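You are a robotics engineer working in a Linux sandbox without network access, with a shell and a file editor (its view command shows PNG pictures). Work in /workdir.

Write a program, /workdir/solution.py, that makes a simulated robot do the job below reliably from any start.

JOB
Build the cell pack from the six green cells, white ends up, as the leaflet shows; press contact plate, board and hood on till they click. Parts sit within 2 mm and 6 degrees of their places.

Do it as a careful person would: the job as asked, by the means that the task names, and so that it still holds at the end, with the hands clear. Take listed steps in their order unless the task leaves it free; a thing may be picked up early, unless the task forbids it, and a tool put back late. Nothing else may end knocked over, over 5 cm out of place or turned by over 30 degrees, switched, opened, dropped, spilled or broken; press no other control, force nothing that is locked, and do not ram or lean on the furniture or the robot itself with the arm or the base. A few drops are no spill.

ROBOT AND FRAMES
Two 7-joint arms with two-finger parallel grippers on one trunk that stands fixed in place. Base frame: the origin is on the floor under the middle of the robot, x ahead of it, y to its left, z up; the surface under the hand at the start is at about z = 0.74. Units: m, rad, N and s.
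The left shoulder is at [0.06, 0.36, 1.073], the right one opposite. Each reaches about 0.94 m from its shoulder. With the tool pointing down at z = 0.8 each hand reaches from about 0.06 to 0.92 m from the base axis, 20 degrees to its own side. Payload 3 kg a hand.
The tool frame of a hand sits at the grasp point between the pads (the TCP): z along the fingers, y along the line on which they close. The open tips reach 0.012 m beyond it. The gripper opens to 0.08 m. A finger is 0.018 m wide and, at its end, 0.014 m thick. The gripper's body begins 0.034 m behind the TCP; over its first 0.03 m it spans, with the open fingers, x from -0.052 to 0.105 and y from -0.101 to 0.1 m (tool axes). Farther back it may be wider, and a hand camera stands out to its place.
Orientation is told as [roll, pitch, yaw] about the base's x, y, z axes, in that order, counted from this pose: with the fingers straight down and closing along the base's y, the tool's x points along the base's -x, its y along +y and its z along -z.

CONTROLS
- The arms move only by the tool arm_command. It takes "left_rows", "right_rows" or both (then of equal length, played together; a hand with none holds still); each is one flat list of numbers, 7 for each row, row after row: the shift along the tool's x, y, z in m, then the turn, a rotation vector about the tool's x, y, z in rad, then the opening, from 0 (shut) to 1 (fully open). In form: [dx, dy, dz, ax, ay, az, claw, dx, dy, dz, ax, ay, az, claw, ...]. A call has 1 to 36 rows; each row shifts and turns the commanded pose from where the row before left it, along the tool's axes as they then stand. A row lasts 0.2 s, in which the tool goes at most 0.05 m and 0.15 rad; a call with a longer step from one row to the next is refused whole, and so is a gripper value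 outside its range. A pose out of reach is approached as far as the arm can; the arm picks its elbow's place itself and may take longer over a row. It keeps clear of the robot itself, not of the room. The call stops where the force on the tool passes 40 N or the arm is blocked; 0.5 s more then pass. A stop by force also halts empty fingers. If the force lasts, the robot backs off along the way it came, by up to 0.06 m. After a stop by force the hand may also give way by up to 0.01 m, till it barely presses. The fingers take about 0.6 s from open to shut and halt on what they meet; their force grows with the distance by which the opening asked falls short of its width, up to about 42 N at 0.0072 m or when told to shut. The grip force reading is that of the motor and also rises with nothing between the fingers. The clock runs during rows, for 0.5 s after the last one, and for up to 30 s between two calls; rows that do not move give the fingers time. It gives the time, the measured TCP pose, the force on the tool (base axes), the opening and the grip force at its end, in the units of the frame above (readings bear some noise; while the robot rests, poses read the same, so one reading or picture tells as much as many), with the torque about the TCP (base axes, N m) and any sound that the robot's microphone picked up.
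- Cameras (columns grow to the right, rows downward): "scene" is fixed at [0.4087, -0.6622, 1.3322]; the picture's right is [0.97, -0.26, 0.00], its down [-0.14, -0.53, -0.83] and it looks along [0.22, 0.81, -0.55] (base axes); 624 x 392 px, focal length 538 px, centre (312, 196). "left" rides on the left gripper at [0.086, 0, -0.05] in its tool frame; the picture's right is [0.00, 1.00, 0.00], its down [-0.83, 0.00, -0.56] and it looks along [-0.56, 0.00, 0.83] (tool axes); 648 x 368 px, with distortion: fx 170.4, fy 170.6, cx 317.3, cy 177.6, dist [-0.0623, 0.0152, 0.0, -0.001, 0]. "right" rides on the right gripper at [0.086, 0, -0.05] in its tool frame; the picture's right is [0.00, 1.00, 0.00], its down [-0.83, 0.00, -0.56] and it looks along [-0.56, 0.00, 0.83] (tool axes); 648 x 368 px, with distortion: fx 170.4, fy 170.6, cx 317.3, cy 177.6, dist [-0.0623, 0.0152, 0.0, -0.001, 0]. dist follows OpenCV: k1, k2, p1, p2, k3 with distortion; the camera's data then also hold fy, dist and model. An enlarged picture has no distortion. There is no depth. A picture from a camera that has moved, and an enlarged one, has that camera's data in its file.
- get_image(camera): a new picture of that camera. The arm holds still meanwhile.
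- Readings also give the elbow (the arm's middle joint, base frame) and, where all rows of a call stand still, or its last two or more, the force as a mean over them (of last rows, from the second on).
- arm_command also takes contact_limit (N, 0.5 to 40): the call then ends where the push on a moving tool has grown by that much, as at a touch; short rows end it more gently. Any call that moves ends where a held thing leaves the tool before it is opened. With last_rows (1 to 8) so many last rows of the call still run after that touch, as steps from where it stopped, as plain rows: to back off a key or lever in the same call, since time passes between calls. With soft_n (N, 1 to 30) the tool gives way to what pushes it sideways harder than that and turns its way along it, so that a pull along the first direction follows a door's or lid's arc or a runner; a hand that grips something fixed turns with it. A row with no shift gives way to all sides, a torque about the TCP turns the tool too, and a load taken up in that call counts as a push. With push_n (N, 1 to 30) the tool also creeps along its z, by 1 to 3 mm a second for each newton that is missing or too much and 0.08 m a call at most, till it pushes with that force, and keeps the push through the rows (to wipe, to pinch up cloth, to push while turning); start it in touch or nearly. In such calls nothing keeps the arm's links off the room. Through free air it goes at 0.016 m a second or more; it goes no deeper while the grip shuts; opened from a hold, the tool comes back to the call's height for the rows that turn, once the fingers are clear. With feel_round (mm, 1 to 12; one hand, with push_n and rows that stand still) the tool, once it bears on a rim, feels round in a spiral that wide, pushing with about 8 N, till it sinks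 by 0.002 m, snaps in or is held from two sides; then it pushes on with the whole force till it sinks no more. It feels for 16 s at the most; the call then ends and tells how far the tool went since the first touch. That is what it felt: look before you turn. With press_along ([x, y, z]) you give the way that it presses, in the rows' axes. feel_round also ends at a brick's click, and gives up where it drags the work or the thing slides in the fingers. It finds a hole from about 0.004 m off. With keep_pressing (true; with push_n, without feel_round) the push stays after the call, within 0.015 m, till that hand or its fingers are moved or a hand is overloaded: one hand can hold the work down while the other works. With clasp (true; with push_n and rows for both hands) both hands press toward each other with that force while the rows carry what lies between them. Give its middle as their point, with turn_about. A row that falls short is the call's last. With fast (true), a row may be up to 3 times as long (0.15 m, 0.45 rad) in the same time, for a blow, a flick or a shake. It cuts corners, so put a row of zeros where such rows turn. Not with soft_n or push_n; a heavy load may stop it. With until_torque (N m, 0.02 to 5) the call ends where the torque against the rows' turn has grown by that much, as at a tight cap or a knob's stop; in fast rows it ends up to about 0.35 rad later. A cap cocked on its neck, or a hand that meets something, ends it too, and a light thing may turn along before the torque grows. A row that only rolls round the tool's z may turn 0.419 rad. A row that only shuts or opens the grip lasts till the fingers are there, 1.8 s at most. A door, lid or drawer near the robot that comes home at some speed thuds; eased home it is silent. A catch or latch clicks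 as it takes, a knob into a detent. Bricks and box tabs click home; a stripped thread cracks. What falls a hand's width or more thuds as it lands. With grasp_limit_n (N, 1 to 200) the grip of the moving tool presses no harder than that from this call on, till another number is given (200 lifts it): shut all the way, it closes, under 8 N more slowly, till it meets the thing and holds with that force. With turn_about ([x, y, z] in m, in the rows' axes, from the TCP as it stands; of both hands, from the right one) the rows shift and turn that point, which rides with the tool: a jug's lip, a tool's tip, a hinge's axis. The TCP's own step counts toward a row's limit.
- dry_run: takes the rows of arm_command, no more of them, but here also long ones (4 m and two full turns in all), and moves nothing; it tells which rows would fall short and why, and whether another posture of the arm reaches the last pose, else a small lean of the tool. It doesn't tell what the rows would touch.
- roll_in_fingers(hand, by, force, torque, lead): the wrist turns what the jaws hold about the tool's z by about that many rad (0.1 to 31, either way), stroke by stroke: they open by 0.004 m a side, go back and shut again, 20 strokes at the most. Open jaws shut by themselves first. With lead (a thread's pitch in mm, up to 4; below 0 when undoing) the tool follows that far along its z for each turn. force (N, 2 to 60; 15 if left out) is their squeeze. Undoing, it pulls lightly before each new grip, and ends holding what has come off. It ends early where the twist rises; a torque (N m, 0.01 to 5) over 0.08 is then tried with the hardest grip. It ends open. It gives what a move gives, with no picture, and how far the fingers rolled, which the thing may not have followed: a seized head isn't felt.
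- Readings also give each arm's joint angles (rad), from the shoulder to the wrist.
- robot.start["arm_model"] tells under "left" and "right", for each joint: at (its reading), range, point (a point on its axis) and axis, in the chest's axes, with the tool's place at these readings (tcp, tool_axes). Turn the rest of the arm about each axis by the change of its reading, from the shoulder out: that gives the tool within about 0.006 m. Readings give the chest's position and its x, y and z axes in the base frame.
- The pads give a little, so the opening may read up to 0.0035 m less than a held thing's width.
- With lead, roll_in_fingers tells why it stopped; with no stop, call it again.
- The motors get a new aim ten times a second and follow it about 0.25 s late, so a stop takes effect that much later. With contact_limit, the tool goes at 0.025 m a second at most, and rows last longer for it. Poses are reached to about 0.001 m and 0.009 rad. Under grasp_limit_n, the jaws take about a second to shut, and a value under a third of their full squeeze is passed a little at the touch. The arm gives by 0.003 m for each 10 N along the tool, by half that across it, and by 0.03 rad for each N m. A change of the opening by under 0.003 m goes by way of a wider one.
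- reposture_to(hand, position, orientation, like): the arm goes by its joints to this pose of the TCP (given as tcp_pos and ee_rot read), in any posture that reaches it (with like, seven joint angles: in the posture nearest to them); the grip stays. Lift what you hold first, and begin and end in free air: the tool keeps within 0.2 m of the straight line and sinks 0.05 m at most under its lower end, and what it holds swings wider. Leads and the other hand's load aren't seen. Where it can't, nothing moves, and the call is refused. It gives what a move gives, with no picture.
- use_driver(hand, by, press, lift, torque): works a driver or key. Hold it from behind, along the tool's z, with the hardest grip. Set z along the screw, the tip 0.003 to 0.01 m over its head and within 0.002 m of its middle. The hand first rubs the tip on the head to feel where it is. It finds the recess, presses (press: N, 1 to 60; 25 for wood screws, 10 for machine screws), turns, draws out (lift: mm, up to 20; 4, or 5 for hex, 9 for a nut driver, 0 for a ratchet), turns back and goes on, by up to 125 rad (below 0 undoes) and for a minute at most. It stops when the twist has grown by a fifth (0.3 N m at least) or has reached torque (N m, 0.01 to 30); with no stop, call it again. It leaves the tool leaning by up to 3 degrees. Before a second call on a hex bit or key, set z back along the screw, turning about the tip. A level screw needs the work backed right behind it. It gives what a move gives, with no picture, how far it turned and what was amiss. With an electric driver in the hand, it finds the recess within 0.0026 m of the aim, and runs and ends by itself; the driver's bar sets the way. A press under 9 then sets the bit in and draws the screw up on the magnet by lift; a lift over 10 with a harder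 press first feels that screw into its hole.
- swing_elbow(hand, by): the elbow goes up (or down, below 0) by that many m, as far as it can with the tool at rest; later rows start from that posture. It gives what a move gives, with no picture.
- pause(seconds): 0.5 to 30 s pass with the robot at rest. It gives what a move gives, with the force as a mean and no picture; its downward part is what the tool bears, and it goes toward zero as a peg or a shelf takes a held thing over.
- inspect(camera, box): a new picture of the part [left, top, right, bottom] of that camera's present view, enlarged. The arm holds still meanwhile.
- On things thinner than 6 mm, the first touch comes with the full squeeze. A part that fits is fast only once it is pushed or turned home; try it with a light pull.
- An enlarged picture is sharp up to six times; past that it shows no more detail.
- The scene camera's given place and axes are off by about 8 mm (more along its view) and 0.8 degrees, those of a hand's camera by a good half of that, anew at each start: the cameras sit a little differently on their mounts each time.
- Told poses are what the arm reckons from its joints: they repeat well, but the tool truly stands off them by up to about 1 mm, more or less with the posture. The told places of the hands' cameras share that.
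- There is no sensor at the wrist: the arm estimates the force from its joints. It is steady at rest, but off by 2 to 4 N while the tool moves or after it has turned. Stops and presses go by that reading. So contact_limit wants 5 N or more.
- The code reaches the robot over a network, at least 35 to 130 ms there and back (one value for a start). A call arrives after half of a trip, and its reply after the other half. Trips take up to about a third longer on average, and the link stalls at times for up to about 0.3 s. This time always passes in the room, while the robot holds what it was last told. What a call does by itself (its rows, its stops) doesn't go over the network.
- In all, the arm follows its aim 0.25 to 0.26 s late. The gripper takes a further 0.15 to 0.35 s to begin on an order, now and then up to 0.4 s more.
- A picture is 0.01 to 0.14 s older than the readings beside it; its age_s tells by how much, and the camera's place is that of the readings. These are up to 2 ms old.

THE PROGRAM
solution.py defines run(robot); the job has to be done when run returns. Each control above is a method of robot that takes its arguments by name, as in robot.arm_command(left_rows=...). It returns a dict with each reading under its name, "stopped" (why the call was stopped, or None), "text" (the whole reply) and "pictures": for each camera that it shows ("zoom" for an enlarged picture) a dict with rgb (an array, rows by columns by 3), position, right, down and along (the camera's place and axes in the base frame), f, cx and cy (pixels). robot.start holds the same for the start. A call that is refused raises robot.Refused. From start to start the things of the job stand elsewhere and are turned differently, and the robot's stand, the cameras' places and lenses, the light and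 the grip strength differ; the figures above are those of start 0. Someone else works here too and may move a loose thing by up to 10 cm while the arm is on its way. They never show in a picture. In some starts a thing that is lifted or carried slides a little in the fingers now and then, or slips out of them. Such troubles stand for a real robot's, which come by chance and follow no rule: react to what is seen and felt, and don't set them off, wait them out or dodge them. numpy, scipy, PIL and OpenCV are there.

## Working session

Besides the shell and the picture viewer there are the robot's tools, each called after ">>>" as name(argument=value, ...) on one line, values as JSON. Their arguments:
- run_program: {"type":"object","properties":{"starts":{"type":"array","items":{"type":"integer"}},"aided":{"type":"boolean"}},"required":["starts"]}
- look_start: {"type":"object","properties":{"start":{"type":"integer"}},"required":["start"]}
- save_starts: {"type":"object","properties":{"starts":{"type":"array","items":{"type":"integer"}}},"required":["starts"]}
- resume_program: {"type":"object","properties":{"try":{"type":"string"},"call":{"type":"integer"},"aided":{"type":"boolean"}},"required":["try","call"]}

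Start 0 reads:
time: 0.0
left_tcp_pos: [0.5263, 0.3003, 1.0159]
left_ee_rot: [0.0, 0.0, 0.0]
left_force: [0.0, 0.0, 0.0]
left_wrist_torque: [0.0, 0.0, 0.0]
left_gripper_width: 0.08
left_grip_force: 0.1
left_joint angles: [0.044, -0.162, 0.084, 2.407, 0.017, 0.897, 0.115]
left_elbow: [0.0899, 0.3518, 1.3981]
right_tcp_pos: [0.5019, -0.2303, 0.9959]
right_ee_rot: [0.0, 0.0, 0.0]
right_force: [0.0, 0.0, 0.0]
right_wrist_torque: [0.0, 0.0, 0.0]
right_gripper_width: 0.08
right_grip_force: 0.1
right_joint angles: [0.19, -0.159, 0.096, 2.461, 0.021, 0.84, 0.271]
right_elbow: [0.089, -0.3459, 1.398]
chest position: [0.0001, 0.0001, 1.073]
chest axes: [[1.0, 0.0, 0.0], [0.0, 1.0, 0.0], [0.0, 0.0, 1.0]]
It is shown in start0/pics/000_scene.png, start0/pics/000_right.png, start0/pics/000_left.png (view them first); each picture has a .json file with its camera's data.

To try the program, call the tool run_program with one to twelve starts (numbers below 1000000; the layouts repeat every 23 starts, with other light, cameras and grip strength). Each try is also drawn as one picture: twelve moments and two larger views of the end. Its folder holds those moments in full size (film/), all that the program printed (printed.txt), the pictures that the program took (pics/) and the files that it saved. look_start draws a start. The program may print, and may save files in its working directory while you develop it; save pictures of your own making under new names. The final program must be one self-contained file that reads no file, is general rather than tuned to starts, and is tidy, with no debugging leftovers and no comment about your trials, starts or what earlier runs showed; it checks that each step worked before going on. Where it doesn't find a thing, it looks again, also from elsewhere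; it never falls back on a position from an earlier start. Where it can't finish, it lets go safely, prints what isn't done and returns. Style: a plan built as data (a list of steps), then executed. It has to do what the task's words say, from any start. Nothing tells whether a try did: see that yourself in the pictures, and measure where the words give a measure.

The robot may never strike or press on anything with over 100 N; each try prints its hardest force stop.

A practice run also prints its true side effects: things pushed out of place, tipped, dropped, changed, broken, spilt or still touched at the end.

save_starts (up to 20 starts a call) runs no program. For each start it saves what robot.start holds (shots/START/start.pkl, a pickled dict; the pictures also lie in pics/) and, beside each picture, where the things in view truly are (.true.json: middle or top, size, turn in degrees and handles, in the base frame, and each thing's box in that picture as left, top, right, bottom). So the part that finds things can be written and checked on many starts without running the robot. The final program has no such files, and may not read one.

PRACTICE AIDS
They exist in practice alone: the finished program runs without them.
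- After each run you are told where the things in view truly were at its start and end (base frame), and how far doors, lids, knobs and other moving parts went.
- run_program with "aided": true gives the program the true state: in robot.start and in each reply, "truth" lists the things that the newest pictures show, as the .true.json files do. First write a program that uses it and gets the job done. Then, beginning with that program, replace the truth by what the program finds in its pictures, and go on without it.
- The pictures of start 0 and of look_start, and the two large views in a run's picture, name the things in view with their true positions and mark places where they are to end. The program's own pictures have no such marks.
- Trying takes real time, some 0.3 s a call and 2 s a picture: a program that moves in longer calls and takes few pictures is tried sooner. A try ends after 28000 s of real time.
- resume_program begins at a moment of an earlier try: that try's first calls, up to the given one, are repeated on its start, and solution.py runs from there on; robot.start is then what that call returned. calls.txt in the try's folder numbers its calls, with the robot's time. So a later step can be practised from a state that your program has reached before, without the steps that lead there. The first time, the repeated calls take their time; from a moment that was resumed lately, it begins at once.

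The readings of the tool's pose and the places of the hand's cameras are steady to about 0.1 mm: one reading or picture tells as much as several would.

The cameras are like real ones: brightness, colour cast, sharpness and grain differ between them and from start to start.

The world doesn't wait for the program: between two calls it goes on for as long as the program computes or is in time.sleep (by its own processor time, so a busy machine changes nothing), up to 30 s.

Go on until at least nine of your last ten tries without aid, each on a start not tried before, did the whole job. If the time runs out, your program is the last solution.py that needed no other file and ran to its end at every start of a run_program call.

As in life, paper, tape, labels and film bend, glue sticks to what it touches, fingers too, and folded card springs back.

```bash
cd /workdir && ls -laR . | head -50 && cat start0/pics/*.json && nproc && free -g && python3 -V
```

```text
.:
total 16
drwxr-xr-x  4 agent agent 4096 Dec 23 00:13 .
drwxr-xr-x 22 root  root  4096 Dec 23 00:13 ..
drwxr-xr-x  2 agent agent 4096 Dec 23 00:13 pics
drwxr-xr-x  3 agent agent 4096 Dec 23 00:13 start0

./pics:
total 8
drwxr-xr-x 2 agent agent 4096 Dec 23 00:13 .
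drwxr-xr-x 4 agent agent 4096 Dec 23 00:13 ..

./start0:
total 12
drwxr-xr-x 3 agent agent 4096 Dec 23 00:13 .
drwxr-xr-x 4 agent agent 4096 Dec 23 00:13 ..
drwxr-xr-x 2 agent agent 4096 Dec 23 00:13 pics

./start0/pics:
total 1072
drwxr-xr-x 2 agent agent   4096 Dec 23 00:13 .
drwxr-xr-x 3 agent agent   4096 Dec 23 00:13 ..
-rw-r--r-- 1 agent agent    267 Jan  1  1970 000_left.json
-rw-r--r-- 1 agent agent 347143 Jan  1  1970 000_left.png
-rw-r--r-- 1 agent agent    271 Jan  1  1970 000_right.json
-rw-r--r-- 1 agent agent 360657 Jan  1  1970 000_right.png
-rw-r--r-- 1 agent agent    199 Jan  1  1970 000_scene.json
-rw-r--r-- 1 agent agent 361299 Jan  1  1970 000_scene.png
{"position": [0.4399, 0.2992, 1.0671], "right": [-0.0013, 1.0, 0.0004], "down": [0.828, 0.0008, 0.5608], "along": [0.5608, 0.0011, -0.828], "f": 170.4, "cx": 317.3, "cy": 177.6, "fy": 170.6, "dist": [-0.0623, 0.0152, 0.0, -0.001, 0], "model": "radial", "age_s": 0.05}{"position": [0.4159, -0.2305, 1.0462], "right": [-0.0005, 1.0, 0.0001], "down": [0.8283, 0.0003, 0.5604], "along": [0.5604, 0.0004, -0.8283], "f": 170.4, "cx": 317.3, "cy": 177.6, "fy": 170.6, "dist": [-0.0623, 0.0152, 0.0, -0.001, 0], "model": "radial", "age_s": 0.035}{"position": [0.4087, -0.6622, 1.3322], "right": [0.9661, -0.2584, 0.0], "down": [-0.1425, -0.5329, -0.8341], "along": [0.2155, 0.8057, -0.5517], "f": 538.5, "cx": 312.0, "cy": 196.0, "age_s": 0.037}2
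               total        used        free      shared  buff/cache   available
Mem:               3           0           3           0           0           3
Swap:              0           0           0
Python 3.13.15
```

View /workdir/start0/pics/000_scene.png

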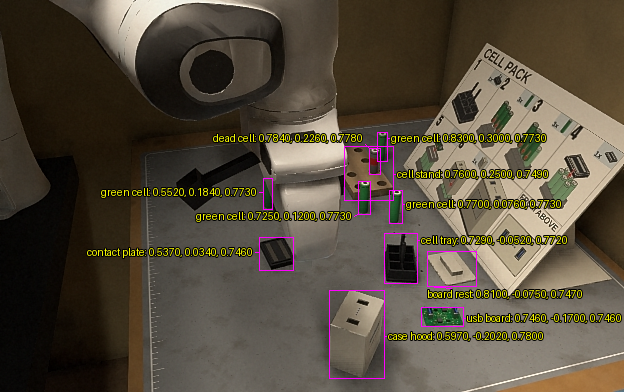

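View /workdir/start0/pics/000_right.png

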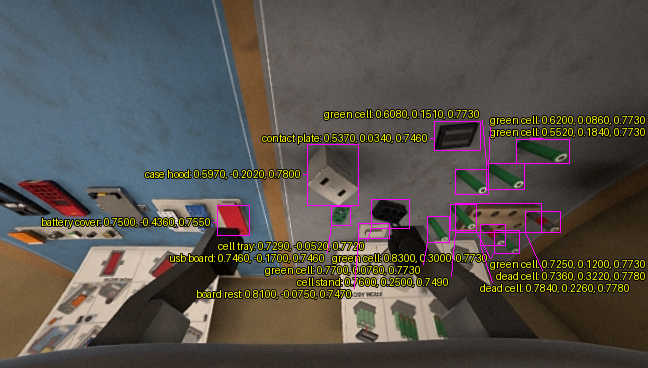

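View /workdir/start0/pics/000_left.png

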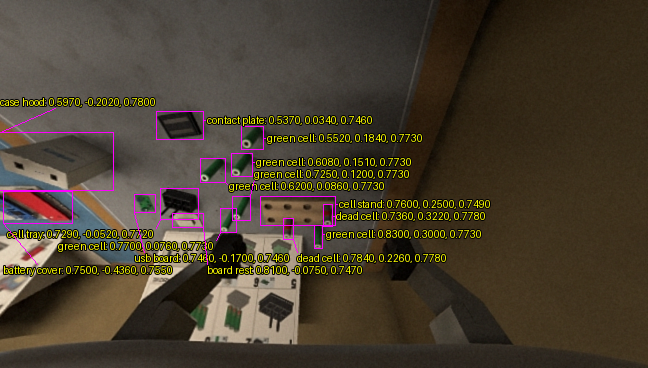

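>>> save_starts(starts=[0,1,2,3,4,5,6,7,8,9,10,11])

```text
shots/0: start.pkl, pics/000_scene.true.json, pics/000_right.true.json, pics/000_left.true.json
shots/1: start.pkl, pics/000_scene.true.json, pics/000_right.true.json, pics/000_left.true.json
shots/2: start.pkl, pics/000_scene.true.json, pics/000_right.true.json, pics/000_left.true.json
shots/3: start.pkl, pics/000_scene.true.json, pics/000_right.true.json, pics/000_left.true.json
shots/4: start.pkl, pics/000_scene.true.json, pics/000_right.true.json, pics/000_left.true.json
shots/5: start.pkl, pics/000_scene.true.json, pics/000_right.true.json, pics/000_left.true.json
shots/6: start.pkl, pics/000_scene.true.json, pics/000_right.true.json, pics/000_left.true.json
shots/7: start.pkl, pics/000_scene.true.json, pics/000_right.true.json, pics/000_left.true.json
shots/8: start.pkl, pics/000_scene.true.json, pics/000_right.true.json, pics/000_left.true.json
shots/9: start.pkl, pics/000_scene.true.json, pics/000_right.true.json, pics/000_left.true.json
shots/10: start.pkl, pics/000_scene.true.json, pics/000_right.true.json, pics/000_left.true.json
shots/11: start.pkl, pics/000_scene.true.json, pics/000_right.true.json, pics/000_left.true.json
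```

```bash
cd /workdir && ls -R shots/0 && cat shots/0/pics/000_right.true.json && python3 -c "
import pickle
d=pickle.load(open('shots/0/start.pkl','rb'))
for k,v in d.items():
    if k=='pictures':
        for c,p in v.items(): print(c,{a:(b if a!='rgb' else b.shape) for a,b in p.items()})
    else: print(k,v)
"; pip list 2>/dev/null
```

```text
shots/0:
pics
start.pkl

shots/0/pics:
000_left.json
000_left.png
000_left.true.json
000_right.json
000_right.png
000_right.true.json
000_scene.json
000_scene.png
000_scene.true.json
{"time_s": 0.0, "things": [{"name": "cell tray", "centre": [0.729, -0.052, 0.772], "size": [0.072, 0.05, 0.063], "yaw": 71.0, "tilt": 0, "foot_top_z": [0.74, 0.803], "box": [371, 199, 409, 228]}, {"name": "green cell", "centre": [0.83, 0.3, 0.773], "size": [0.018, 0.018, 0.065], "yaw": -18.0, "tilt": 0, "foot_top_z": [0.74, 0.805], "box": [494, 230, 519, 253]}, {"name": "green cell", "centre": [0.552, 0.184, 0.773], "size": [0.018, 0.018, 0.065], "yaw": 67.0, "tilt": 0, "foot_top_z": [0.74, 0.805], "box": [516, 139, 569, 163]}, {"name": "green cell", "centre": [0.62, 0.086, 0.773], "size": [0.018, 0.018, 0.065], "yaw": -50.0, "tilt": 0, "foot_top_z": [0.74, 0.805], "box": [455, 169, 488, 194]}, {"name": "green cell", "centre": [0.725, 0.12, 0.773], "size": [0.018, 0.018, 0.065], "yaw": -73.0, "tilt": 0, "foot_top_z": [0.74, 0.805], "box": [450, 204, 476, 230]}, {"name": "green cell", "centre": [0.608, 0.151, 0.773], "size": [0.018, 0.018, 0.065], "yaw": 51.0, "tilt": 0, "foot_top_z": [0.74, 0.805], "box": [486, 163, 524, 189]}, {"name": "green cell", "centre": [0.77, 0.076, 0.773], "size": [0.018, 0.018, 0.065], "yaw": 178.0, "tilt": 0, "foot_top_z": [0.74, 0.805], "box": [427, 216, 449, 242]}, {"name": "contact plate", "centre": [0.537, 0.034,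 0.746], "size": [0.067, 0.045, 0.013], "yaw": 96.0, "tilt": 0, "foot_top_z": [0.74, 0.753], "box": [434, 121, 480, 150]}, {"name": "usb board", "centre": [0.746, -0.17, 0.746], "size": [0.056, 0.036, 0.013], "yaw": -13.0, "tilt": 0, "foot_top_z": [0.74, 0.753], "box": [331, 206, 350, 225]}, {"name": "case hood", "centre": [0.597, -0.202, 0.78], "size": [0.072, 0.05, 0.081], "yaw": -130.0, "tilt": 0, "foot_top_z": [0.74, 0.821], "box": [307, 144, 358, 205]}, {"name": "dead cell", "centre": [0.736, 0.322, 0.778], "size": [0.018, 0.018, 0.065], "yaw": -90.0, "tilt": 0, "foot_top_z": [0.745, 0.81], "box": [525, 211, 560, 232]}, {"name": "cell stand", "centre": [0.76, 0.25, 0.749], "size": [0.18, 0.084, 0.019], "yaw": -90.0, "tilt": 0, "foot_top_z": [0.74, 0.759], "box": [455, 203, 541, 232]}, {"name": "dead cell", "centre": [0.784, 0.226, 0.778], "size": [0.018, 0.018, 0.065], "yaw": -90.0, "tilt": 0, "foot_top_z": [0.745, 0.81], "box": [480, 224, 505, 245]}, {"name": "battery cover", "centre": [0.75, -0.436, 0.755], "size": [0.052, 0.106, 0.004], "yaw": -90.0, "tilt": 0, "foot_top_z": [0.753, 0.757], "box": [217, 205, 249, 235]}, {"name": "board rest", "centre": [0.81, -0.075, 0.747], "size": [0.076, 0.056, 0.013], "yaw": -90.0, "tilt": 0, "foot_top_z": [0.74, 0.753], "box": [358, 223, 389, 238]}]}stopped None
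text time: 0.0
left_tcp_pos: [0.5263, 0.3003, 1.0159]
left_ee_rot: [0.0, 0.0, 0.0]
left_force: [0.0, 0.0, 0.0]
left_wrist_torque: [0.0, 0.0, 0.0]
left_gripper_width: 0.08
left_grip_force: 0.1
left_joint angles: [0.044, -0.162, 0.084, 2.407, 0.017, 0.897, 0.115]
left_elbow: [0.0899, 0.3518, 1.3981]
right_tcp_pos: [0.5019, -0.2303, 0.9959]
right_ee_rot: [0.0, 0.0, 0.0]
right_force: [0.0, 0.0, 0.0]
right_wrist_torque: [0.0, 0.0, 0.0]
right_gripper_width: 0.08
right_grip_force: 0.1
right_joint angles: [0.19, -0.159, 0.096, 2.461, 0.021, 0.84, 0.271]
right_elbow: [0.089, -0.3459, 1.398]
chest position: [0.0001, 0.0001, 1.073]
chest axes: [[1.0, 0.0, 0.0], [0.0, 1.0, 0.0], [0.0, 0.0, 1.0]]
time 0.0
left_tcp_pos [0.5263, 0.3003, 1.0159]
left_ee_rot [0.0, 0.0, 0.0]
left_force [0.0, 0.0, 0.0]
left_wrist_torque [0.0, 0.0, 0.0]
left_gripper_width 0.08
left_grip_force 0.1
left_joint angles [0.044, -0.162, 0.084, 2.407, 0.017, 0.897, 0.115]
left_elbow [0.0899, 0.3518, 1.3981]
right_tcp_pos [0.5019, -0.2303, 0.9959]
right_ee_rot [0.0, 0.0, 0.0]
right_force [0.0, 0.0, 0.0]
right_wrist_torque [0.0, 0.0, 0.0]
right_gripper_width 0.08
right_grip_force 0.1
right_joint angles [0.19, -0.159, 0.096, 2.461, 0.021, 0.84, 0.271]
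right_elbow [0.089, -0.3459, 1.398]
chest position [0.0001, 0.0001, 1.073]
chest axes [[1.0, 0.0, 0.0], [0.0, 1.0, 0.0], [0.0, 0.0, 1.0]]
scene {'position': array([ 0.4087, -0.6622,  1.3322]), 'right': array([ 0.9661, -0.2584,  0.    ]), 'down': array([-0.1425, -0.5329, -0.8341]), 'along': array([ 0.2155,  0.8057, -0.5517]), 'f': 538.5, 'cx': 312.0, 'cy': 196.0, 'age_s': 0.037, 'rgb': (392, 624, 3)}
right {'position': array([ 0.4159, -0.2305,  1.0462]), 'right': array([-5.e-04,  1.e+00,  1.e-04]), 'down': array([8.283e-01, 3.000e-04, 5.604e-01]), 'along': array([ 5.604e-01,  4.000e-04, -8.283e-01]), 'f': 170.4, 'cx': 317.3, 'cy': 177.6, 'fy': 170.6, 'dist': array([-0.0623,  0.0152,  0.    , -0.001 ,  0.    ]), 'model': 'radial', 'age_s': 0.035, 'rgb': (368, 648, 3)}
left {'position': array([0.4399, 0.2992, 1.0671]), 'right': array([-1.3e-03,  1.0e+00,  4.0e-04]), 'down': array([8.280e-01, 8.000e-04, 5.608e-01]), 'along': array([ 0.5608,  0.0011, -0.828 ]), 'f': 170.4, 'cx': 317.3, 'cy': 177.6, 'fy': 170.6, 'dist': array([-0.0623,  0.0152,  0.    , -0.001 ,  0.    ]), 'model': 'radial', 'age_s': 0.05, 'rgb': (368, 648, 3)}
arm_model {'left': {'at': [0.04346, -0.16197, 0.08308, 2.40646, 0.01728, 0.8964, 0.11502], 'range': [[-2.86234, 2.86234], [-1.72788, 1.72788], [-2.86234, 2.86234], [0.10472, 3.03687], [-2.86234, 2.86234], [-0.57596, 3.12414], [-3.64774, 2.07694]], 'point': [[0.06, 0.36, 0.0], [0.06, 0.36, 0.0], [0.0091, 0.3622, 0.3119], [0.0899, 0.3518, 0.3251], [0.4389, 0.3102, 0.1498], [0.4389, 0.3102, 0.1498], [0.5263, 0.3001, 0.0428]], 'axis': [[0.0, 0.0, -1.0], [0.0435, 0.9991, 0.0], [0.161, -0.007, -0.9869], [0.1252, 0.992, 0.0134], [-0.776, 0.0895, 0.6243], [0.1145, 0.9934, -0.0001], [-0.0001, 0.0001, 1.0]], 'slides': [False, False, False, False, False, False, False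], 'tcp': [0.5263, 0.3001, -0.0572], 'tool_axes': [[-1.0, -0.0002, -0.0001], [-0.0002, 1.0, -0.0001], [0.0001, -0.0001, -1.0]]}, 'right': {'at': [0.18972, -0.15848, 0.09529, 2.46004, 0.02025, 0.84003, 0.27105], 'range': [[-2.86234, 2.86234], [-1.72788, 1.72788], [-2.86234, 2.86234], [0.10472, 3.03687], [-2.86234, 2.86234], [-0.57596, 3.12414], [-3.64774, 2.07694]], 'point': [[0.06, -0.36, 0.0], [0.06, -0.36, 0.0], [0.011, -0.3694, 0.312], [0.0892, -0.3464, 0.325], [0.4172, -0.2537, 0.1299], [0.4172, -0.2537, 0.1299], [0.502, -0.2303, 0.0228]], 'axis': [[0.0, 0.0, 1.0], [-0.1885, 0.9821, 0.0], [-0.155, -0.0298, 0.9875], [-0.28, 0.9599, -0.015], [0.7172, 0.1988, -0.668], [-0.2671, 0.9637, 0.0], [-0.0006, -0.0002, -1.0]], 'slides': [False, False, False, False, False, False, False], 'tcp': [0.5019, -0.2303, -0.0772], 'tool_axes': [[-1.0, 0.0006, 0.0006], [0.0006, 1.0, -0.0002], [-0.0006, -0.0002, -1.0]]}}
```

>>> save_starts(starts=[12,13,14,15,16,17,18,19,20,21,22])

```text
shots/12: start.pkl, pics/000_scene.true.json, pics/000_right.true.json, pics/000_left.true.json
shots/13: start.pkl, pics/000_scene.true.json, pics/000_right.true.json, pics/000_left.true.json
shots/14: start.pkl, pics/000_scene.true.json, pics/000_right.true.json, pics/000_left.true.json
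shots/15: start.pkl, pics/000_scene.true.json, pics/000_right.true.json, pics/000_left.true.json
shots/16: start.pkl, pics/000_scene.true.json, pics/000_right.true.json, pics/000_left.true.json
shots/17: start.pkl, pics/000_scene.true.json, pics/000_right.true.json, pics/000_left.true.json
shots/18: start.pkl, pics/000_scene.true.json, pics/000_right.true.json, pics/000_left.true.json
shots/19: start.pkl, pics/000_scene.true.json, pics/000_right.true.json, pics/000_left.true.json
shots/20: start.pkl, pics/000_scene.true.json, pics/000_right.true.json, pics/000_left.true.json
shots/21: start.pkl, pics/000_scene.true.json, pics/000_right.true.json, pics/000_left.true.json
shots/22: start.pkl, pics/000_scene.true.json, pics/000_right.true.json, pics/000_left.true.json
```

```bash
cd /workdir && mkdir -p dev && cat > dev/lay.py <<'E'
import json,glob,pickle,sys
def things(s):
    out={}
    for c in ('scene','left','right'):
        for t in json.load(open(f'/workdir/shots/{s}/pics/000_{c}.true.json'))['things']:
            out[(t['name'],tuple(t['centre']))]=t
    return list(out.values())
if __name__=='__main__':
  for s in range(23):
    d=pickle.load(open(f'shots/{s}/start.pkl','rb'))
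    print('==',s,d['left_tcp_pos'],d['right_tcp_pos'],d['chest position'],d['pictures']['scene']['position'],d['pictures']['scene']['f'],d['pictures']['left']['f'])
    for t in sorted(things(s),key=lambda t:t['name']):
        print('   ',t['name'],t['centre'],t['yaw'],t['tilt'],t['size'] if s==1 else '',{k:v for k,v in t.items() if k not in('name','centre','yaw','tilt','size','box','foot_top_z')} or '')
E
python3 dev/lay.py | head -120
```

```text
== 0 [0.5263, 0.3003, 1.0159] [0.5019, -0.2303, 0.9959] [0.0001, 0.0001, 1.073] [ 0.4087 -0.6622  1.3322] 538.5 170.4
    battery cover [0.75, -0.436, 0.755] -90.0 0  
    board rest [0.81, -0.075, 0.747] -90.0 0  
    case hood [0.597, -0.202, 0.78] -130.0 0  
    cell stand [0.76, 0.25, 0.749] -90.0 0  
    cell tray [0.729, -0.052, 0.772] 71.0 0  
    contact plate [0.537, 0.034, 0.746] 96.0 0  
    dead cell [0.736, 0.322, 0.778] -90.0 0  
    dead cell [0.784, 0.226, 0.778] -90.0 0  
    green cell [0.83, 0.3, 0.773] -18.0 0  
    green cell [0.552, 0.184, 0.773] 67.0 0  
    green cell [0.62, 0.086, 0.773] -50.0 0  
    green cell [0.725, 0.12, 0.773] -73.0 0  
    green cell [0.608, 0.151, 0.773] 51.0 0  
    green cell [0.77, 0.076, 0.773] 178.0 0  
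    usb board [0.746, -0.17, 0.746] -13.0 0  
== 1 [0.491, 0.3307, 1.0548] [0.5832, -0.1178, 1.0839] [-0.0, 0.0, 1.0731] [ 0.3984 -0.5728  1.3558] 538.5 170.4
    board rest [0.815, -0.097, 0.747] -74.0 0 [0.076, 0.056, 0.013] 
    case hood [0.725, -0.197, 0.78] 64.0 0 [0.072, 0.05, 0.081] 
    cell stand [0.76, 0.25, 0.749] -90.0 0 [0.18, 0.084, 0.019] 
    cell tray [0.73, 0.058, 0.772] -50.0 0 [0.072, 0.05, 0.063] 
    contact plate [0.549, -0.021, 0.746] 57.0 0 [0.067, 0.045, 0.013] 
    dead cell [0.736, 0.322, 0.778] -90.0 0 [0.018, 0.018, 0.065] 
    dead cell [0.784, 0.226, 0.778] -90.0 0 [0.018, 0.018, 0.065] 
    green cell [0.839, 0.284, 0.773] 79.0 0 [0.018, 0.018, 0.065] 
    green cell [0.82, 0.383, 0.773] -156.0 0 [0.018, 0.018, 0.065] 
    green cell [0.839, 0.161, 0.773] 147.0 0 [0.018, 0.018, 0.065] 
    green cell [0.694, 0.376, 0.773] 133.0 0 [0.018, 0.018, 0.065] 
    green cell [0.636, 0.108, 0.773] -126.0 0 [0.018, 0.018, 0.065] 
    green cell [0.658, 0.186, 0.773] 137.0 0 [0.018, 0.018, 0.065] 
    usb board [0.756, -0.092, 0.749] -18.0 4 [0.056, 0.036, 0.013] 
== 2 [0.4913, 0.3192, 1.0036] [0.5794, -0.1064, 1.0223] [-0.0, 0.0001, 1.0731] [0.3756 0.0752 1.7366] 445.3 170.4
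    battery cover [0.7, -0.436, 0.755] -90.0 0  
    board rest [0.76, -0.075, 0.747] -90.0 0  
    case hood [0.759, 0.031, 0.78] -170.0 0  
    cell stand [0.71, 0.25, 0.749] -90.0 0  
    cell tray [0.543, 0.217, 0.772] 23.0 0  
    contact plate [0.691, -0.18, 0.746] 77.0 0  
    dead cell [0.686, 0.322, 0.778] -90.0 0  
    dead cell [0.734, 0.226, 0.778] -90.0 0  
    green cell [0.581, 0.133, 0.773] -2.0 0  
    green cell [0.707, 0.112, 0.773] -100.0 0  
    green cell [0.779, 0.109, 0.773] -153.0 0  
    green cell [0.786, 0.341, 0.773] 156.0 0  
    green cell [0.623, 0.405, 0.773] -116.0 0  
    green cell [0.617, 0.07, 0.773] 139.0 0  
    leaflet [0.929, 0.06, 0.873] -90.0 0  
    usb board [0.607, -0.12, 0.746] -156.0 0  
== 3 [0.4713, 0.2851, 1.0622] [0.5482, -0.2147, 1.0144] [-0.0, 0.0001, 1.073] [0.4054 0.0715 1.7315] 467.5 170.4
    battery cover [0.75, -0.386, 0.755] -90.0 0  
    board rest [0.81, -0.025, 0.747] -90.0 0  
    case hood [0.552, -0.084, 0.78] 159.0 0  
    cell tray [0.771, 0.114, 0.772] -157.0 0  
    circuit board [0.75, -0.47, 0.755] -90.0 0  
    contact plate [0.709, -0.042, 0.746] 135.0 0  
    dead cell [0.736, 0.372, 0.778] -90.0 0  
    dead cell [0.784, 0.276, 0.778] -90.0 0  
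    green cell [0.851, 0.348, 0.773] -56.0 0  
    green cell [0.585, 0.015, 0.773] 109.0 0  
    green cell [0.659, 0.223, 0.773] -102.0 0  
    green cell [0.734, 0.179, 0.773] 97.0 0  
    green cell [0.594, 0.104, 0.773] 62.0 0  
    green cell [0.641, 0.151, 0.773] -123.0 0  
    usb board [0.744, -0.025, 0.755] -92.0 16  
    wide parts rest [0.75, -0.47, 0.746] -90.0 0  
== 4 [0.4437, 0.2893, 1.0006] [0.5139, -0.0863, 1.0185] [0.0, 0.0001, 1.0729] [ 0.2753 -0.9277  1.61  ] 538.5 170.4
    board rest [0.76, -0.075, 0.747] -90.0 0  
    case hood [0.691, -0.287, 0.78] -123.0 0  
    cell stand [0.71, 0.25, 0.749] -90.0 0  
    cell tray [0.759, 0.022, 0.772] -23.0 0  
    contact plate [0.659, -0.077, 0.746] -100.0 0  
    dead cell [0.686, 0.322, 0.778] -90.0 0  
    dead cell [0.734, 0.226, 0.778] -90.0 0  
    green cell [0.759, 0.133, 0.773] 3.0 0  
    green cell [0.592, -0.026, 0.773] 9.0 0  
    green cell [0.599, 0.122, 0.773] 142.0 0  
    green cell [0.731, 0.374, 0.773] -40.0 0  
    green cell [0.562, 0.08, 0.773] -129.0 0  
    green cell [0.511, 0.167, 0.773] 33.0 0  
    usb board [0.669, 0.027, 0.746] 118.0 0  
== 5 [0.5233, 0.4116, 1.0179] [0.6732, -0.1376, 1.0869] [-0.0, -0.0, 1.0729] [ 0.1787 -0.7784  1.5889] 538.5 170.4
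    battery cover [0.7, -0.386, 0.755] -90.0 0  
    board rest [0.76, -0.025, 0.747] -90.0 0  
    case hood [0.677, -0.046, 0.78] -95.0 0  
    cell stand [0.71, 0.3, 0.749] -90.0 0  
    cell tray [0.692, 0.094, 0.772] -84.0 0  
    contact plate [0.589, -0.157, 0.746] -162.0 0  
    dead cell [0.686, 0.372, 0.778] -90.0 0  
    dead cell [0.734, 0.276, 0.778] -90.0 0  
    green cell [0.539, 0.323, 0.773] 35.0 0  
    green cell [0.848, 0.352, 0.773] -88.0 0  
    green cell [0.903, 0.288, 0.773] 162.0 0  
    green cell [0.585, 0.32, 0.773] 15.0 0  
    green cell [0.618, 0.108, 0.773] -127.0 0  
    green cell [0.495, 0.201, 0.773] -116.0 0  
    leaflet [0.908, -0.008, 0.873] -92.0 0  
    usb board [0.554, -0.011, 0.746] 43.0 0  
== 6 [0.4807, 0.3498, 1.067] [0.4277, -0.5627, 1.0712] [-0.0, -0.0001, 1.073] [ 0.2048 -0.5202  1.6914] 538.5 170.4
    case hood [0.666, -0.156, 0.78] 15.0 0  
    cell stand [0.76, 0.3, 0.749] -90.0 0  
    cell tray [0.601, 0.297, 0.772] 78.0 0  
    contact plate [0.546, 0.076, 0.746] 128.0 0  
    dead cell [0.736, 0.372, 0.778] -90.0 0  
    dead cell [0.784, 0.276, 0.778] -90.0 0  
    green cell [0.679, 0.137, 0.773] 150.0 0  
    green cell [0.617, 0.082, 0.773] -61.0 0  
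    green cell [0.664, 0.095, 0.773] -147.0 0  
    green cell [0.744, 0.168, 0.773] 142.0 0  
    green cell [0.717, 0.087, 0.773] 65.0 0  
    green cell [0.849, 0.353, 0.773] -53.0 0  
    usb board [0.765, -0.136, 0.746] 179.0 0  
== 7 [0.5242, 0.1943, 1.0678] [0.6269, -0.2517, 1.0891] [-0.0001, -0.0, 1.0731] [-0.052  -0.7051  1.5033] 538.5 170.4
    battery cover [0.8, -0.436, 0.755] -90.0 0  
    case hood [0.762, -0.195, 0.78] -24.0 0  
    cell stand [0.81, 0.25, 0.749] -90.0 0  
    cell tray [0.746, 0.063, 0.772] -12.0 0  
    contact plate [0.705, -0.057, 0.746] -89.0 0  
    dead cell [0.786, 0.322, 0.778] -90.0 0  
    dead cell [0.834, 0.226, 0.778] -90.0 0  
    green cell [0.661, 0.031, 0.773] -53.0 0  Traceback (most recent call last):
  File "/workdir/dev/lay.py", line 13, in <module>
    print('   ',t['name'],t['centre'],t['yaw'],t['tilt'],t['size'] if s==1 else '',{k:v for k,v in t.items() if k not in('name','centre','yaw','tilt','size','box','foot_top_z')} or '')
    ~~~~~^^^^^^^^^^^^^^^^^^^^^^^^^^^^^^^^^^^^^^^^^^^^^^^^^^^^^^^^^^^^^^^^^^^^^^^^^^^^^^^^^^^^^^^^^^^^^^^^^^^^^^^^^^^^^^^^^^^^^^^^^^^^^^^^^^^^^^^^^^^^^^^^^^^^^^^^^^^^^^^^^^^^^^^^^^^^^^^
BrokenPipeError: [Errno 32] Broken pipe
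```

```bash
cd /workdir && python3 -c "
from PIL import Image
im=Image.open('shots/0/pics/000_scene.png'); im.resize((1560,980),Image.LANCZOS).save('dev/v.png')
import cv2,scipy,numpy; print(cv2.__version__,scipy.__version__,numpy.__version__)
"; python3 -c "import matplotlib"; python3 -c "import torch"; python3 -c "import sklearn"; which gcc g++
```

```text
4.12.0 1.16.1 2.3.5Traceback (most recent call last):
  File "<string>", line 1, in <module>
    import matplotlib
ModuleNotFoundError: No module named 'matplotlib'
Traceback (most recent call last):
  File "<string>", line 1, in <module>
    import torch
ModuleNotFoundError: No module named 'torch'
Traceback (most recent call last):
  File "<string>", line 1, in <module>
    import sklearn
ModuleNotFoundError: No module named 'sklearn'
which: no gcc in (/usr/local/sbin:/usr/local/bin:/usr/sbin:/usr/bin:/sbin:/bin)
which: no g++ in (/usr/local/sbin:/usr/local/bin:/usr/sbin:/usr/bin:/sbin:/bin)
```

View /workdir/dev/v.png

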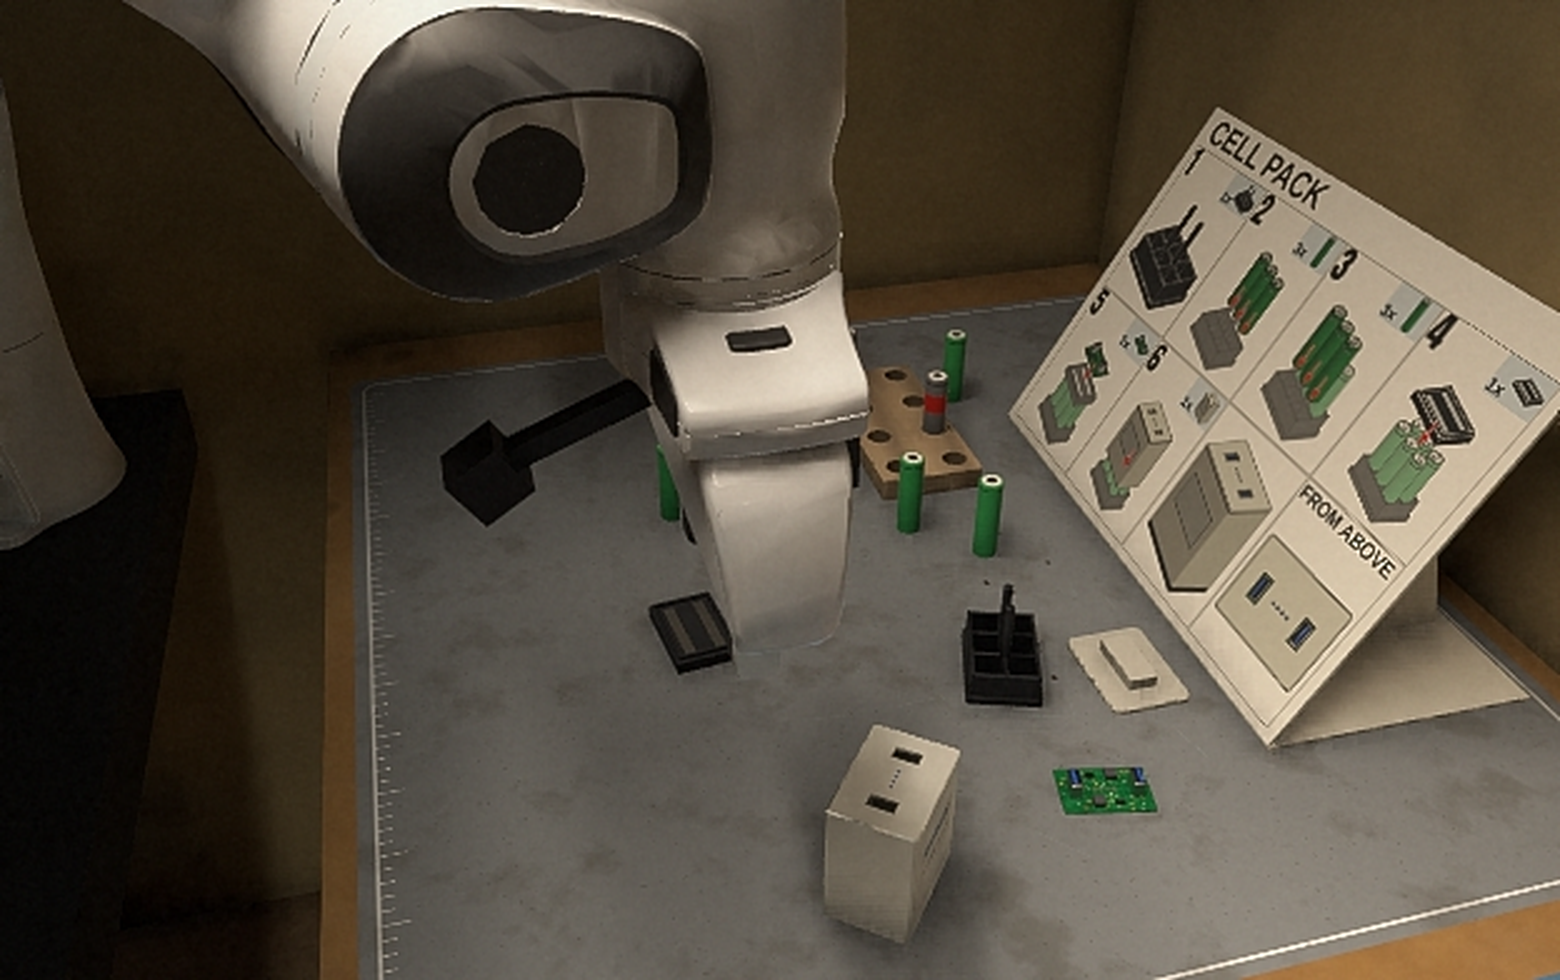

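```bash
cd /workdir && cat > dev/lay2.py <<'E'
from lay import *
for s in range(23):
    d=pickle.load(open(f'/workdir/shots/{s}/start.pkl','rb'))
    T=things(s)
    def f(n): return ' '.join('(%.2f,%.2f|%d%s)'%(t['centre'][0],t['centre'][1],t['yaw'],' TILT%d z%.3f'%(t['tilt'],t['centre'][2]) if t['tilt'] else '') for t in T if t['name']==n)
    print(s,'cam',d['pictures']['scene']['position'],'tray',f('cell tray'),'plate',f('contact plate'),'board',f('usb board'),'hood',f('case hood'),'rest',f('board rest'),'leaf',f('leaflet'),'stand',f('cell stand'))
    print('     cells',' '.join('(%.2f,%.2f%s)'%(t['centre'][0],t['centre'][1],' TILT%d'%t['tilt'] if t['tilt'] else '') for t in T if t['name']=='green cell'))
E
cd dev; python3 lay2.py; python3 -c "
from PIL import Image
W=Image.new('RGB',(624*3,392*4))
for i in range(12): W.paste(Image.open(f'../shots/{i+1}/pics/000_scene.png'),(624*(i%3),392*(i//3)))
W.save('v.png')
"
```

```text
0 cam [ 0.4087 -0.6622  1.3322] tray (0.73,-0.05|71) plate (0.54,0.03|96) board (0.75,-0.17|-13) hood (0.60,-0.20|-130) rest (0.81,-0.07|-90) leaf  stand (0.76,0.25|-90)
     cells (0.83,0.30) (0.55,0.18) (0.62,0.09) (0.72,0.12) (0.61,0.15) (0.77,0.08)
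1 cam [ 0.3984 -0.5728  1.3558] tray (0.73,0.06|-50) plate (0.55,-0.02|57) board (0.76,-0.09|-18 TILT4 z0.749) hood (0.72,-0.20|64) rest (0.81,-0.10|-74) leaf  stand (0.76,0.25|-90)
     cells (0.84,0.28) (0.82,0.38) (0.84,0.16) (0.69,0.38) (0.64,0.11) (0.66,0.19)
2 cam [0.3756 0.0752 1.7366] tray (0.54,0.22|23) plate (0.69,-0.18|77) board (0.61,-0.12|-156) hood (0.76,0.03|-170) rest (0.76,-0.07|-90) leaf (0.93,0.06|-90) stand (0.71,0.25|-90)
     cells (0.58,0.13) (0.71,0.11) (0.78,0.11) (0.79,0.34) (0.62,0.41) (0.62,0.07)
3 cam [0.4054 0.0715 1.7315] tray (0.77,0.11|-157) plate (0.71,-0.04|135) board (0.74,-0.03|-92 TILT16 z0.755) hood (0.55,-0.08|159) rest (0.81,-0.03|-90) leaf  stand 
     cells (0.85,0.35) (0.58,0.01) (0.66,0.22) (0.73,0.18) (0.59,0.10) (0.64,0.15)
4 cam [ 0.2753 -0.9277  1.61  ] tray (0.76,0.02|-23) plate (0.66,-0.08|-100) board (0.67,0.03|118) hood (0.69,-0.29|-123) rest (0.76,-0.07|-90) leaf  stand (0.71,0.25|-90)
     cells (0.76,0.13) (0.59,-0.03) (0.60,0.12) (0.73,0.37) (0.56,0.08) (0.51,0.17)
5 cam [ 0.1787 -0.7784  1.5889] tray (0.69,0.09|-84) plate (0.59,-0.16|-162) board (0.55,-0.01|43) hood (0.68,-0.05|-95) rest (0.76,-0.03|-90) leaf (0.91,-0.01|-92) stand (0.71,0.30|-90)
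     cells (0.54,0.32) (0.85,0.35) (0.90,0.29) (0.58,0.32) (0.62,0.11) (0.49,0.20)
6 cam [ 0.2048 -0.5202  1.6914] tray (0.60,0.30|78) plate (0.55,0.08|128) board (0.77,-0.14|179) hood (0.67,-0.16|15) rest  leaf  stand (0.76,0.30|-90)
     cells (0.68,0.14) (0.62,0.08) (0.66,0.10) (0.74,0.17) (0.72,0.09) (0.85,0.35)
7 cam [-0.052  -0.7051  1.5033] tray (0.75,0.06|-12) plate (0.70,-0.06|-89) board (0.71,-0.03|-105) hood (0.76,-0.20|-24) rest  leaf  stand (0.81,0.25|-90)
     cells (0.66,0.03) (0.80,-0.11) (0.89,0.10) (0.66,0.14) (0.94,0.32) (0.82,0.10)
8 cam [ 0.3007 -0.8958  1.6235] tray (0.68,0.01|116) plate (0.84,-0.21|-62) board (0.74,-0.08|90 TILT5 z0.749) hood (0.73,-0.25|163) rest (0.73,-0.14|-97) leaf (0.98,0.06|-90) stand (0.76,0.25|-90)
     cells (0.62,0.11) (0.62,0.24) (0.78,0.04) (0.67,0.16) (0.81,0.38) (0.85,0.31)
9 cam [0.4669 0.1733 1.7342] tray (0.79,-0.12|162) plate (0.69,-0.12|-121) board (0.67,0.02|21) hood (0.64,0.18|11) rest (0.81,0.03|-90) leaf  stand (0.76,0.35|-90)
     cells (0.76,0.21) (0.72,0.17) (0.73,0.47) (0.87,0.42) (0.76,0.11) (0.65,0.26)
10 cam [ 0.2999 -0.9691  1.1264] tray (0.70,-0.14|78) plate (0.57,0.14|-71) board (0.67,0.02|15) hood (0.56,0.04|93) rest (0.76,-0.03|-90) leaf  stand (0.71,0.30|-90)
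     cells (0.72,0.12) (0.63,0.33) (0.68,0.11) (0.84,0.38) (0.64,0.16) (0.79,0.43)
11 cam [ 0.3648 -0.0209  1.7467] tray (0.48,0.15|41) plate (0.64,-0.05|-107) board (0.78,-0.13|-180 TILT16 z0.754) hood (0.64,-0.23|-167) rest (0.75,-0.11|-90) leaf (0.93,0.06|-90) stand (0.71,0.25|-90)
     cells (0.67,0.03) (0.78,0.11) (0.56,0.24) (0.74,0.02) (0.78,0.33) (0.55,0.05)
12 cam [0.3799 0.317  1.7699] tray (0.77,0.07|-81) plate (0.67,0.07|-12) board (0.62,-0.11|-44) hood (0.63,-0.19|-166) rest (0.76,-0.03|-90) leaf  stand (0.71,0.30|-90)
     cells (0.70,0.48) (0.69,0.14) (0.60,0.06) (0.85,0.48) (0.64,0.01) (0.57,0.25)
13 cam [ 0.1049 -0.2465  1.6086] tray (0.68,-0.17|-85) plate (0.61,0.15|123) board (0.66,-0.02|146) hood (0.75,-0.08|-178) rest  leaf  stand (0.71,0.35|-90)
     cells (0.64,0.06) (0.70,0.20) (0.74,0.17) (0.62,0.41) (0.76,0.54) (0.51,0.23)
14 cam [ 0.2121 -0.8356  1.4879] tray (0.57,0.10|18) plate (0.58,0.22|104) board (0.55,0.18|-114 TILT16 z0.755) hood (0.72,-0.15|-71) rest (0.76,-0.03|-90) leaf  stand (0.71,0.30|-90)
     cells (0.53,0.33) (0.69,0.18) (0.77,0.10) (0.68,0.47) (0.54,0.39) (0.72,0.12)
15 cam [0.3347 0.1031 1.6788] tray (0.71,0.06|-93) plate (0.62,-0.04|-90) board (0.65,-0.15|97) hood (0.79,0.05|-70) rest (0.81,-0.07|-90) leaf  stand (0.76,0.25|-90)
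     cells (0.81,0.36) (0.61,0.06) (0.62,0.10) (0.64,0.17) (0.85,0.21) (0.84,0.26)
16 cam [ 0.4769 -0.548   1.4289] tray (0.59,0.36|-2) plate (0.76,-0.16|47) board (0.66,0.24|-150) hood (0.66,-0.08|-19) rest  leaf  stand (0.76,0.35|-90)
     cells (0.76,0.17) (0.66,0.12) (0.83,0.32) (0.67,0.38) (0.70,0.13) (0.84,0.15)
17 cam [0.4191 0.124  1.7537] tray (0.56,-0.15|50) plate (0.76,-0.26|-139) board (0.70,-0.05|-9) hood (0.71,-0.16|-100) rest (0.81,-0.07|-90) leaf  stand (0.76,0.25|-90)
     cells (0.77,0.03) (0.60,0.08) (0.63,0.13) (0.60,0.27) (0.70,0.05) (0.68,0.24)
18 cam [ 0.0041 -0.763   1.5509] tray (0.68,-0.18|-38) plate (0.82,-0.22|-104) board (0.69,-0.07|82) hood (0.75,0.02|-40) rest (0.81,-0.07|-90) leaf  stand (0.76,0.25|-90)
     cells (0.90,0.32) (0.86,0.38) (0.63,-0.10) (0.60,0.33) (0.72,0.13) (0.62,0.10)
19 cam [0.421  0.0456 1.7028] tray (0.81,0.09|106) plate (0.72,0.04|48) board (0.79,-0.19|86) hood (0.69,-0.19|53) rest (0.86,-0.03|-90) leaf  stand 
     cells (0.89,0.21) (0.80,0.02) (0.63,0.19) (0.65,0.30) (0.65,0.09) (0.63,0.25)
20 cam [ 0.2331 -0.5976  1.4353] tray (0.52,0.22|-94) plate (0.60,-0.07|97) board (0.68,-0.03|-15) hood (0.70,-0.29|74) rest (0.76,-0.07|-90) leaf (0.92,0.04|-91) stand (0.71,0.25|-90)
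     cells (0.81,0.28) (0.68,0.10) (0.57,0.14) (0.52,0.31) (0.71,0.05) (0.70,0.38)
21 cam [ 0.3419 -0.6165  1.3876] tray (0.57,-0.01|102) plate (0.65,0.03|178) board (0.78,0.03|24) hood (0.84,-0.21|-8) rest (0.76,-0.07|-90) leaf  stand (0.71,0.25|-90)
     cells (0.48,0.06) (0.74,0.10) (0.59,0.09) (0.72,0.43) (0.75,0.39) (0.80,0.34)
22 cam [0.4187 0.4178 1.732 ] tray (0.56,0.33|-86) plate (0.56,-0.03|-48) board (0.75,-0.16|-84) hood (0.66,-0.09|70) rest (0.76,-0.03|-90) leaf  stand (0.71,0.30|-90)
     cells (0.52,0.06) (0.69,0.03) (0.63,0.13) (0.65,0.47) (0.61,0.40) (0.63,0.24)
```

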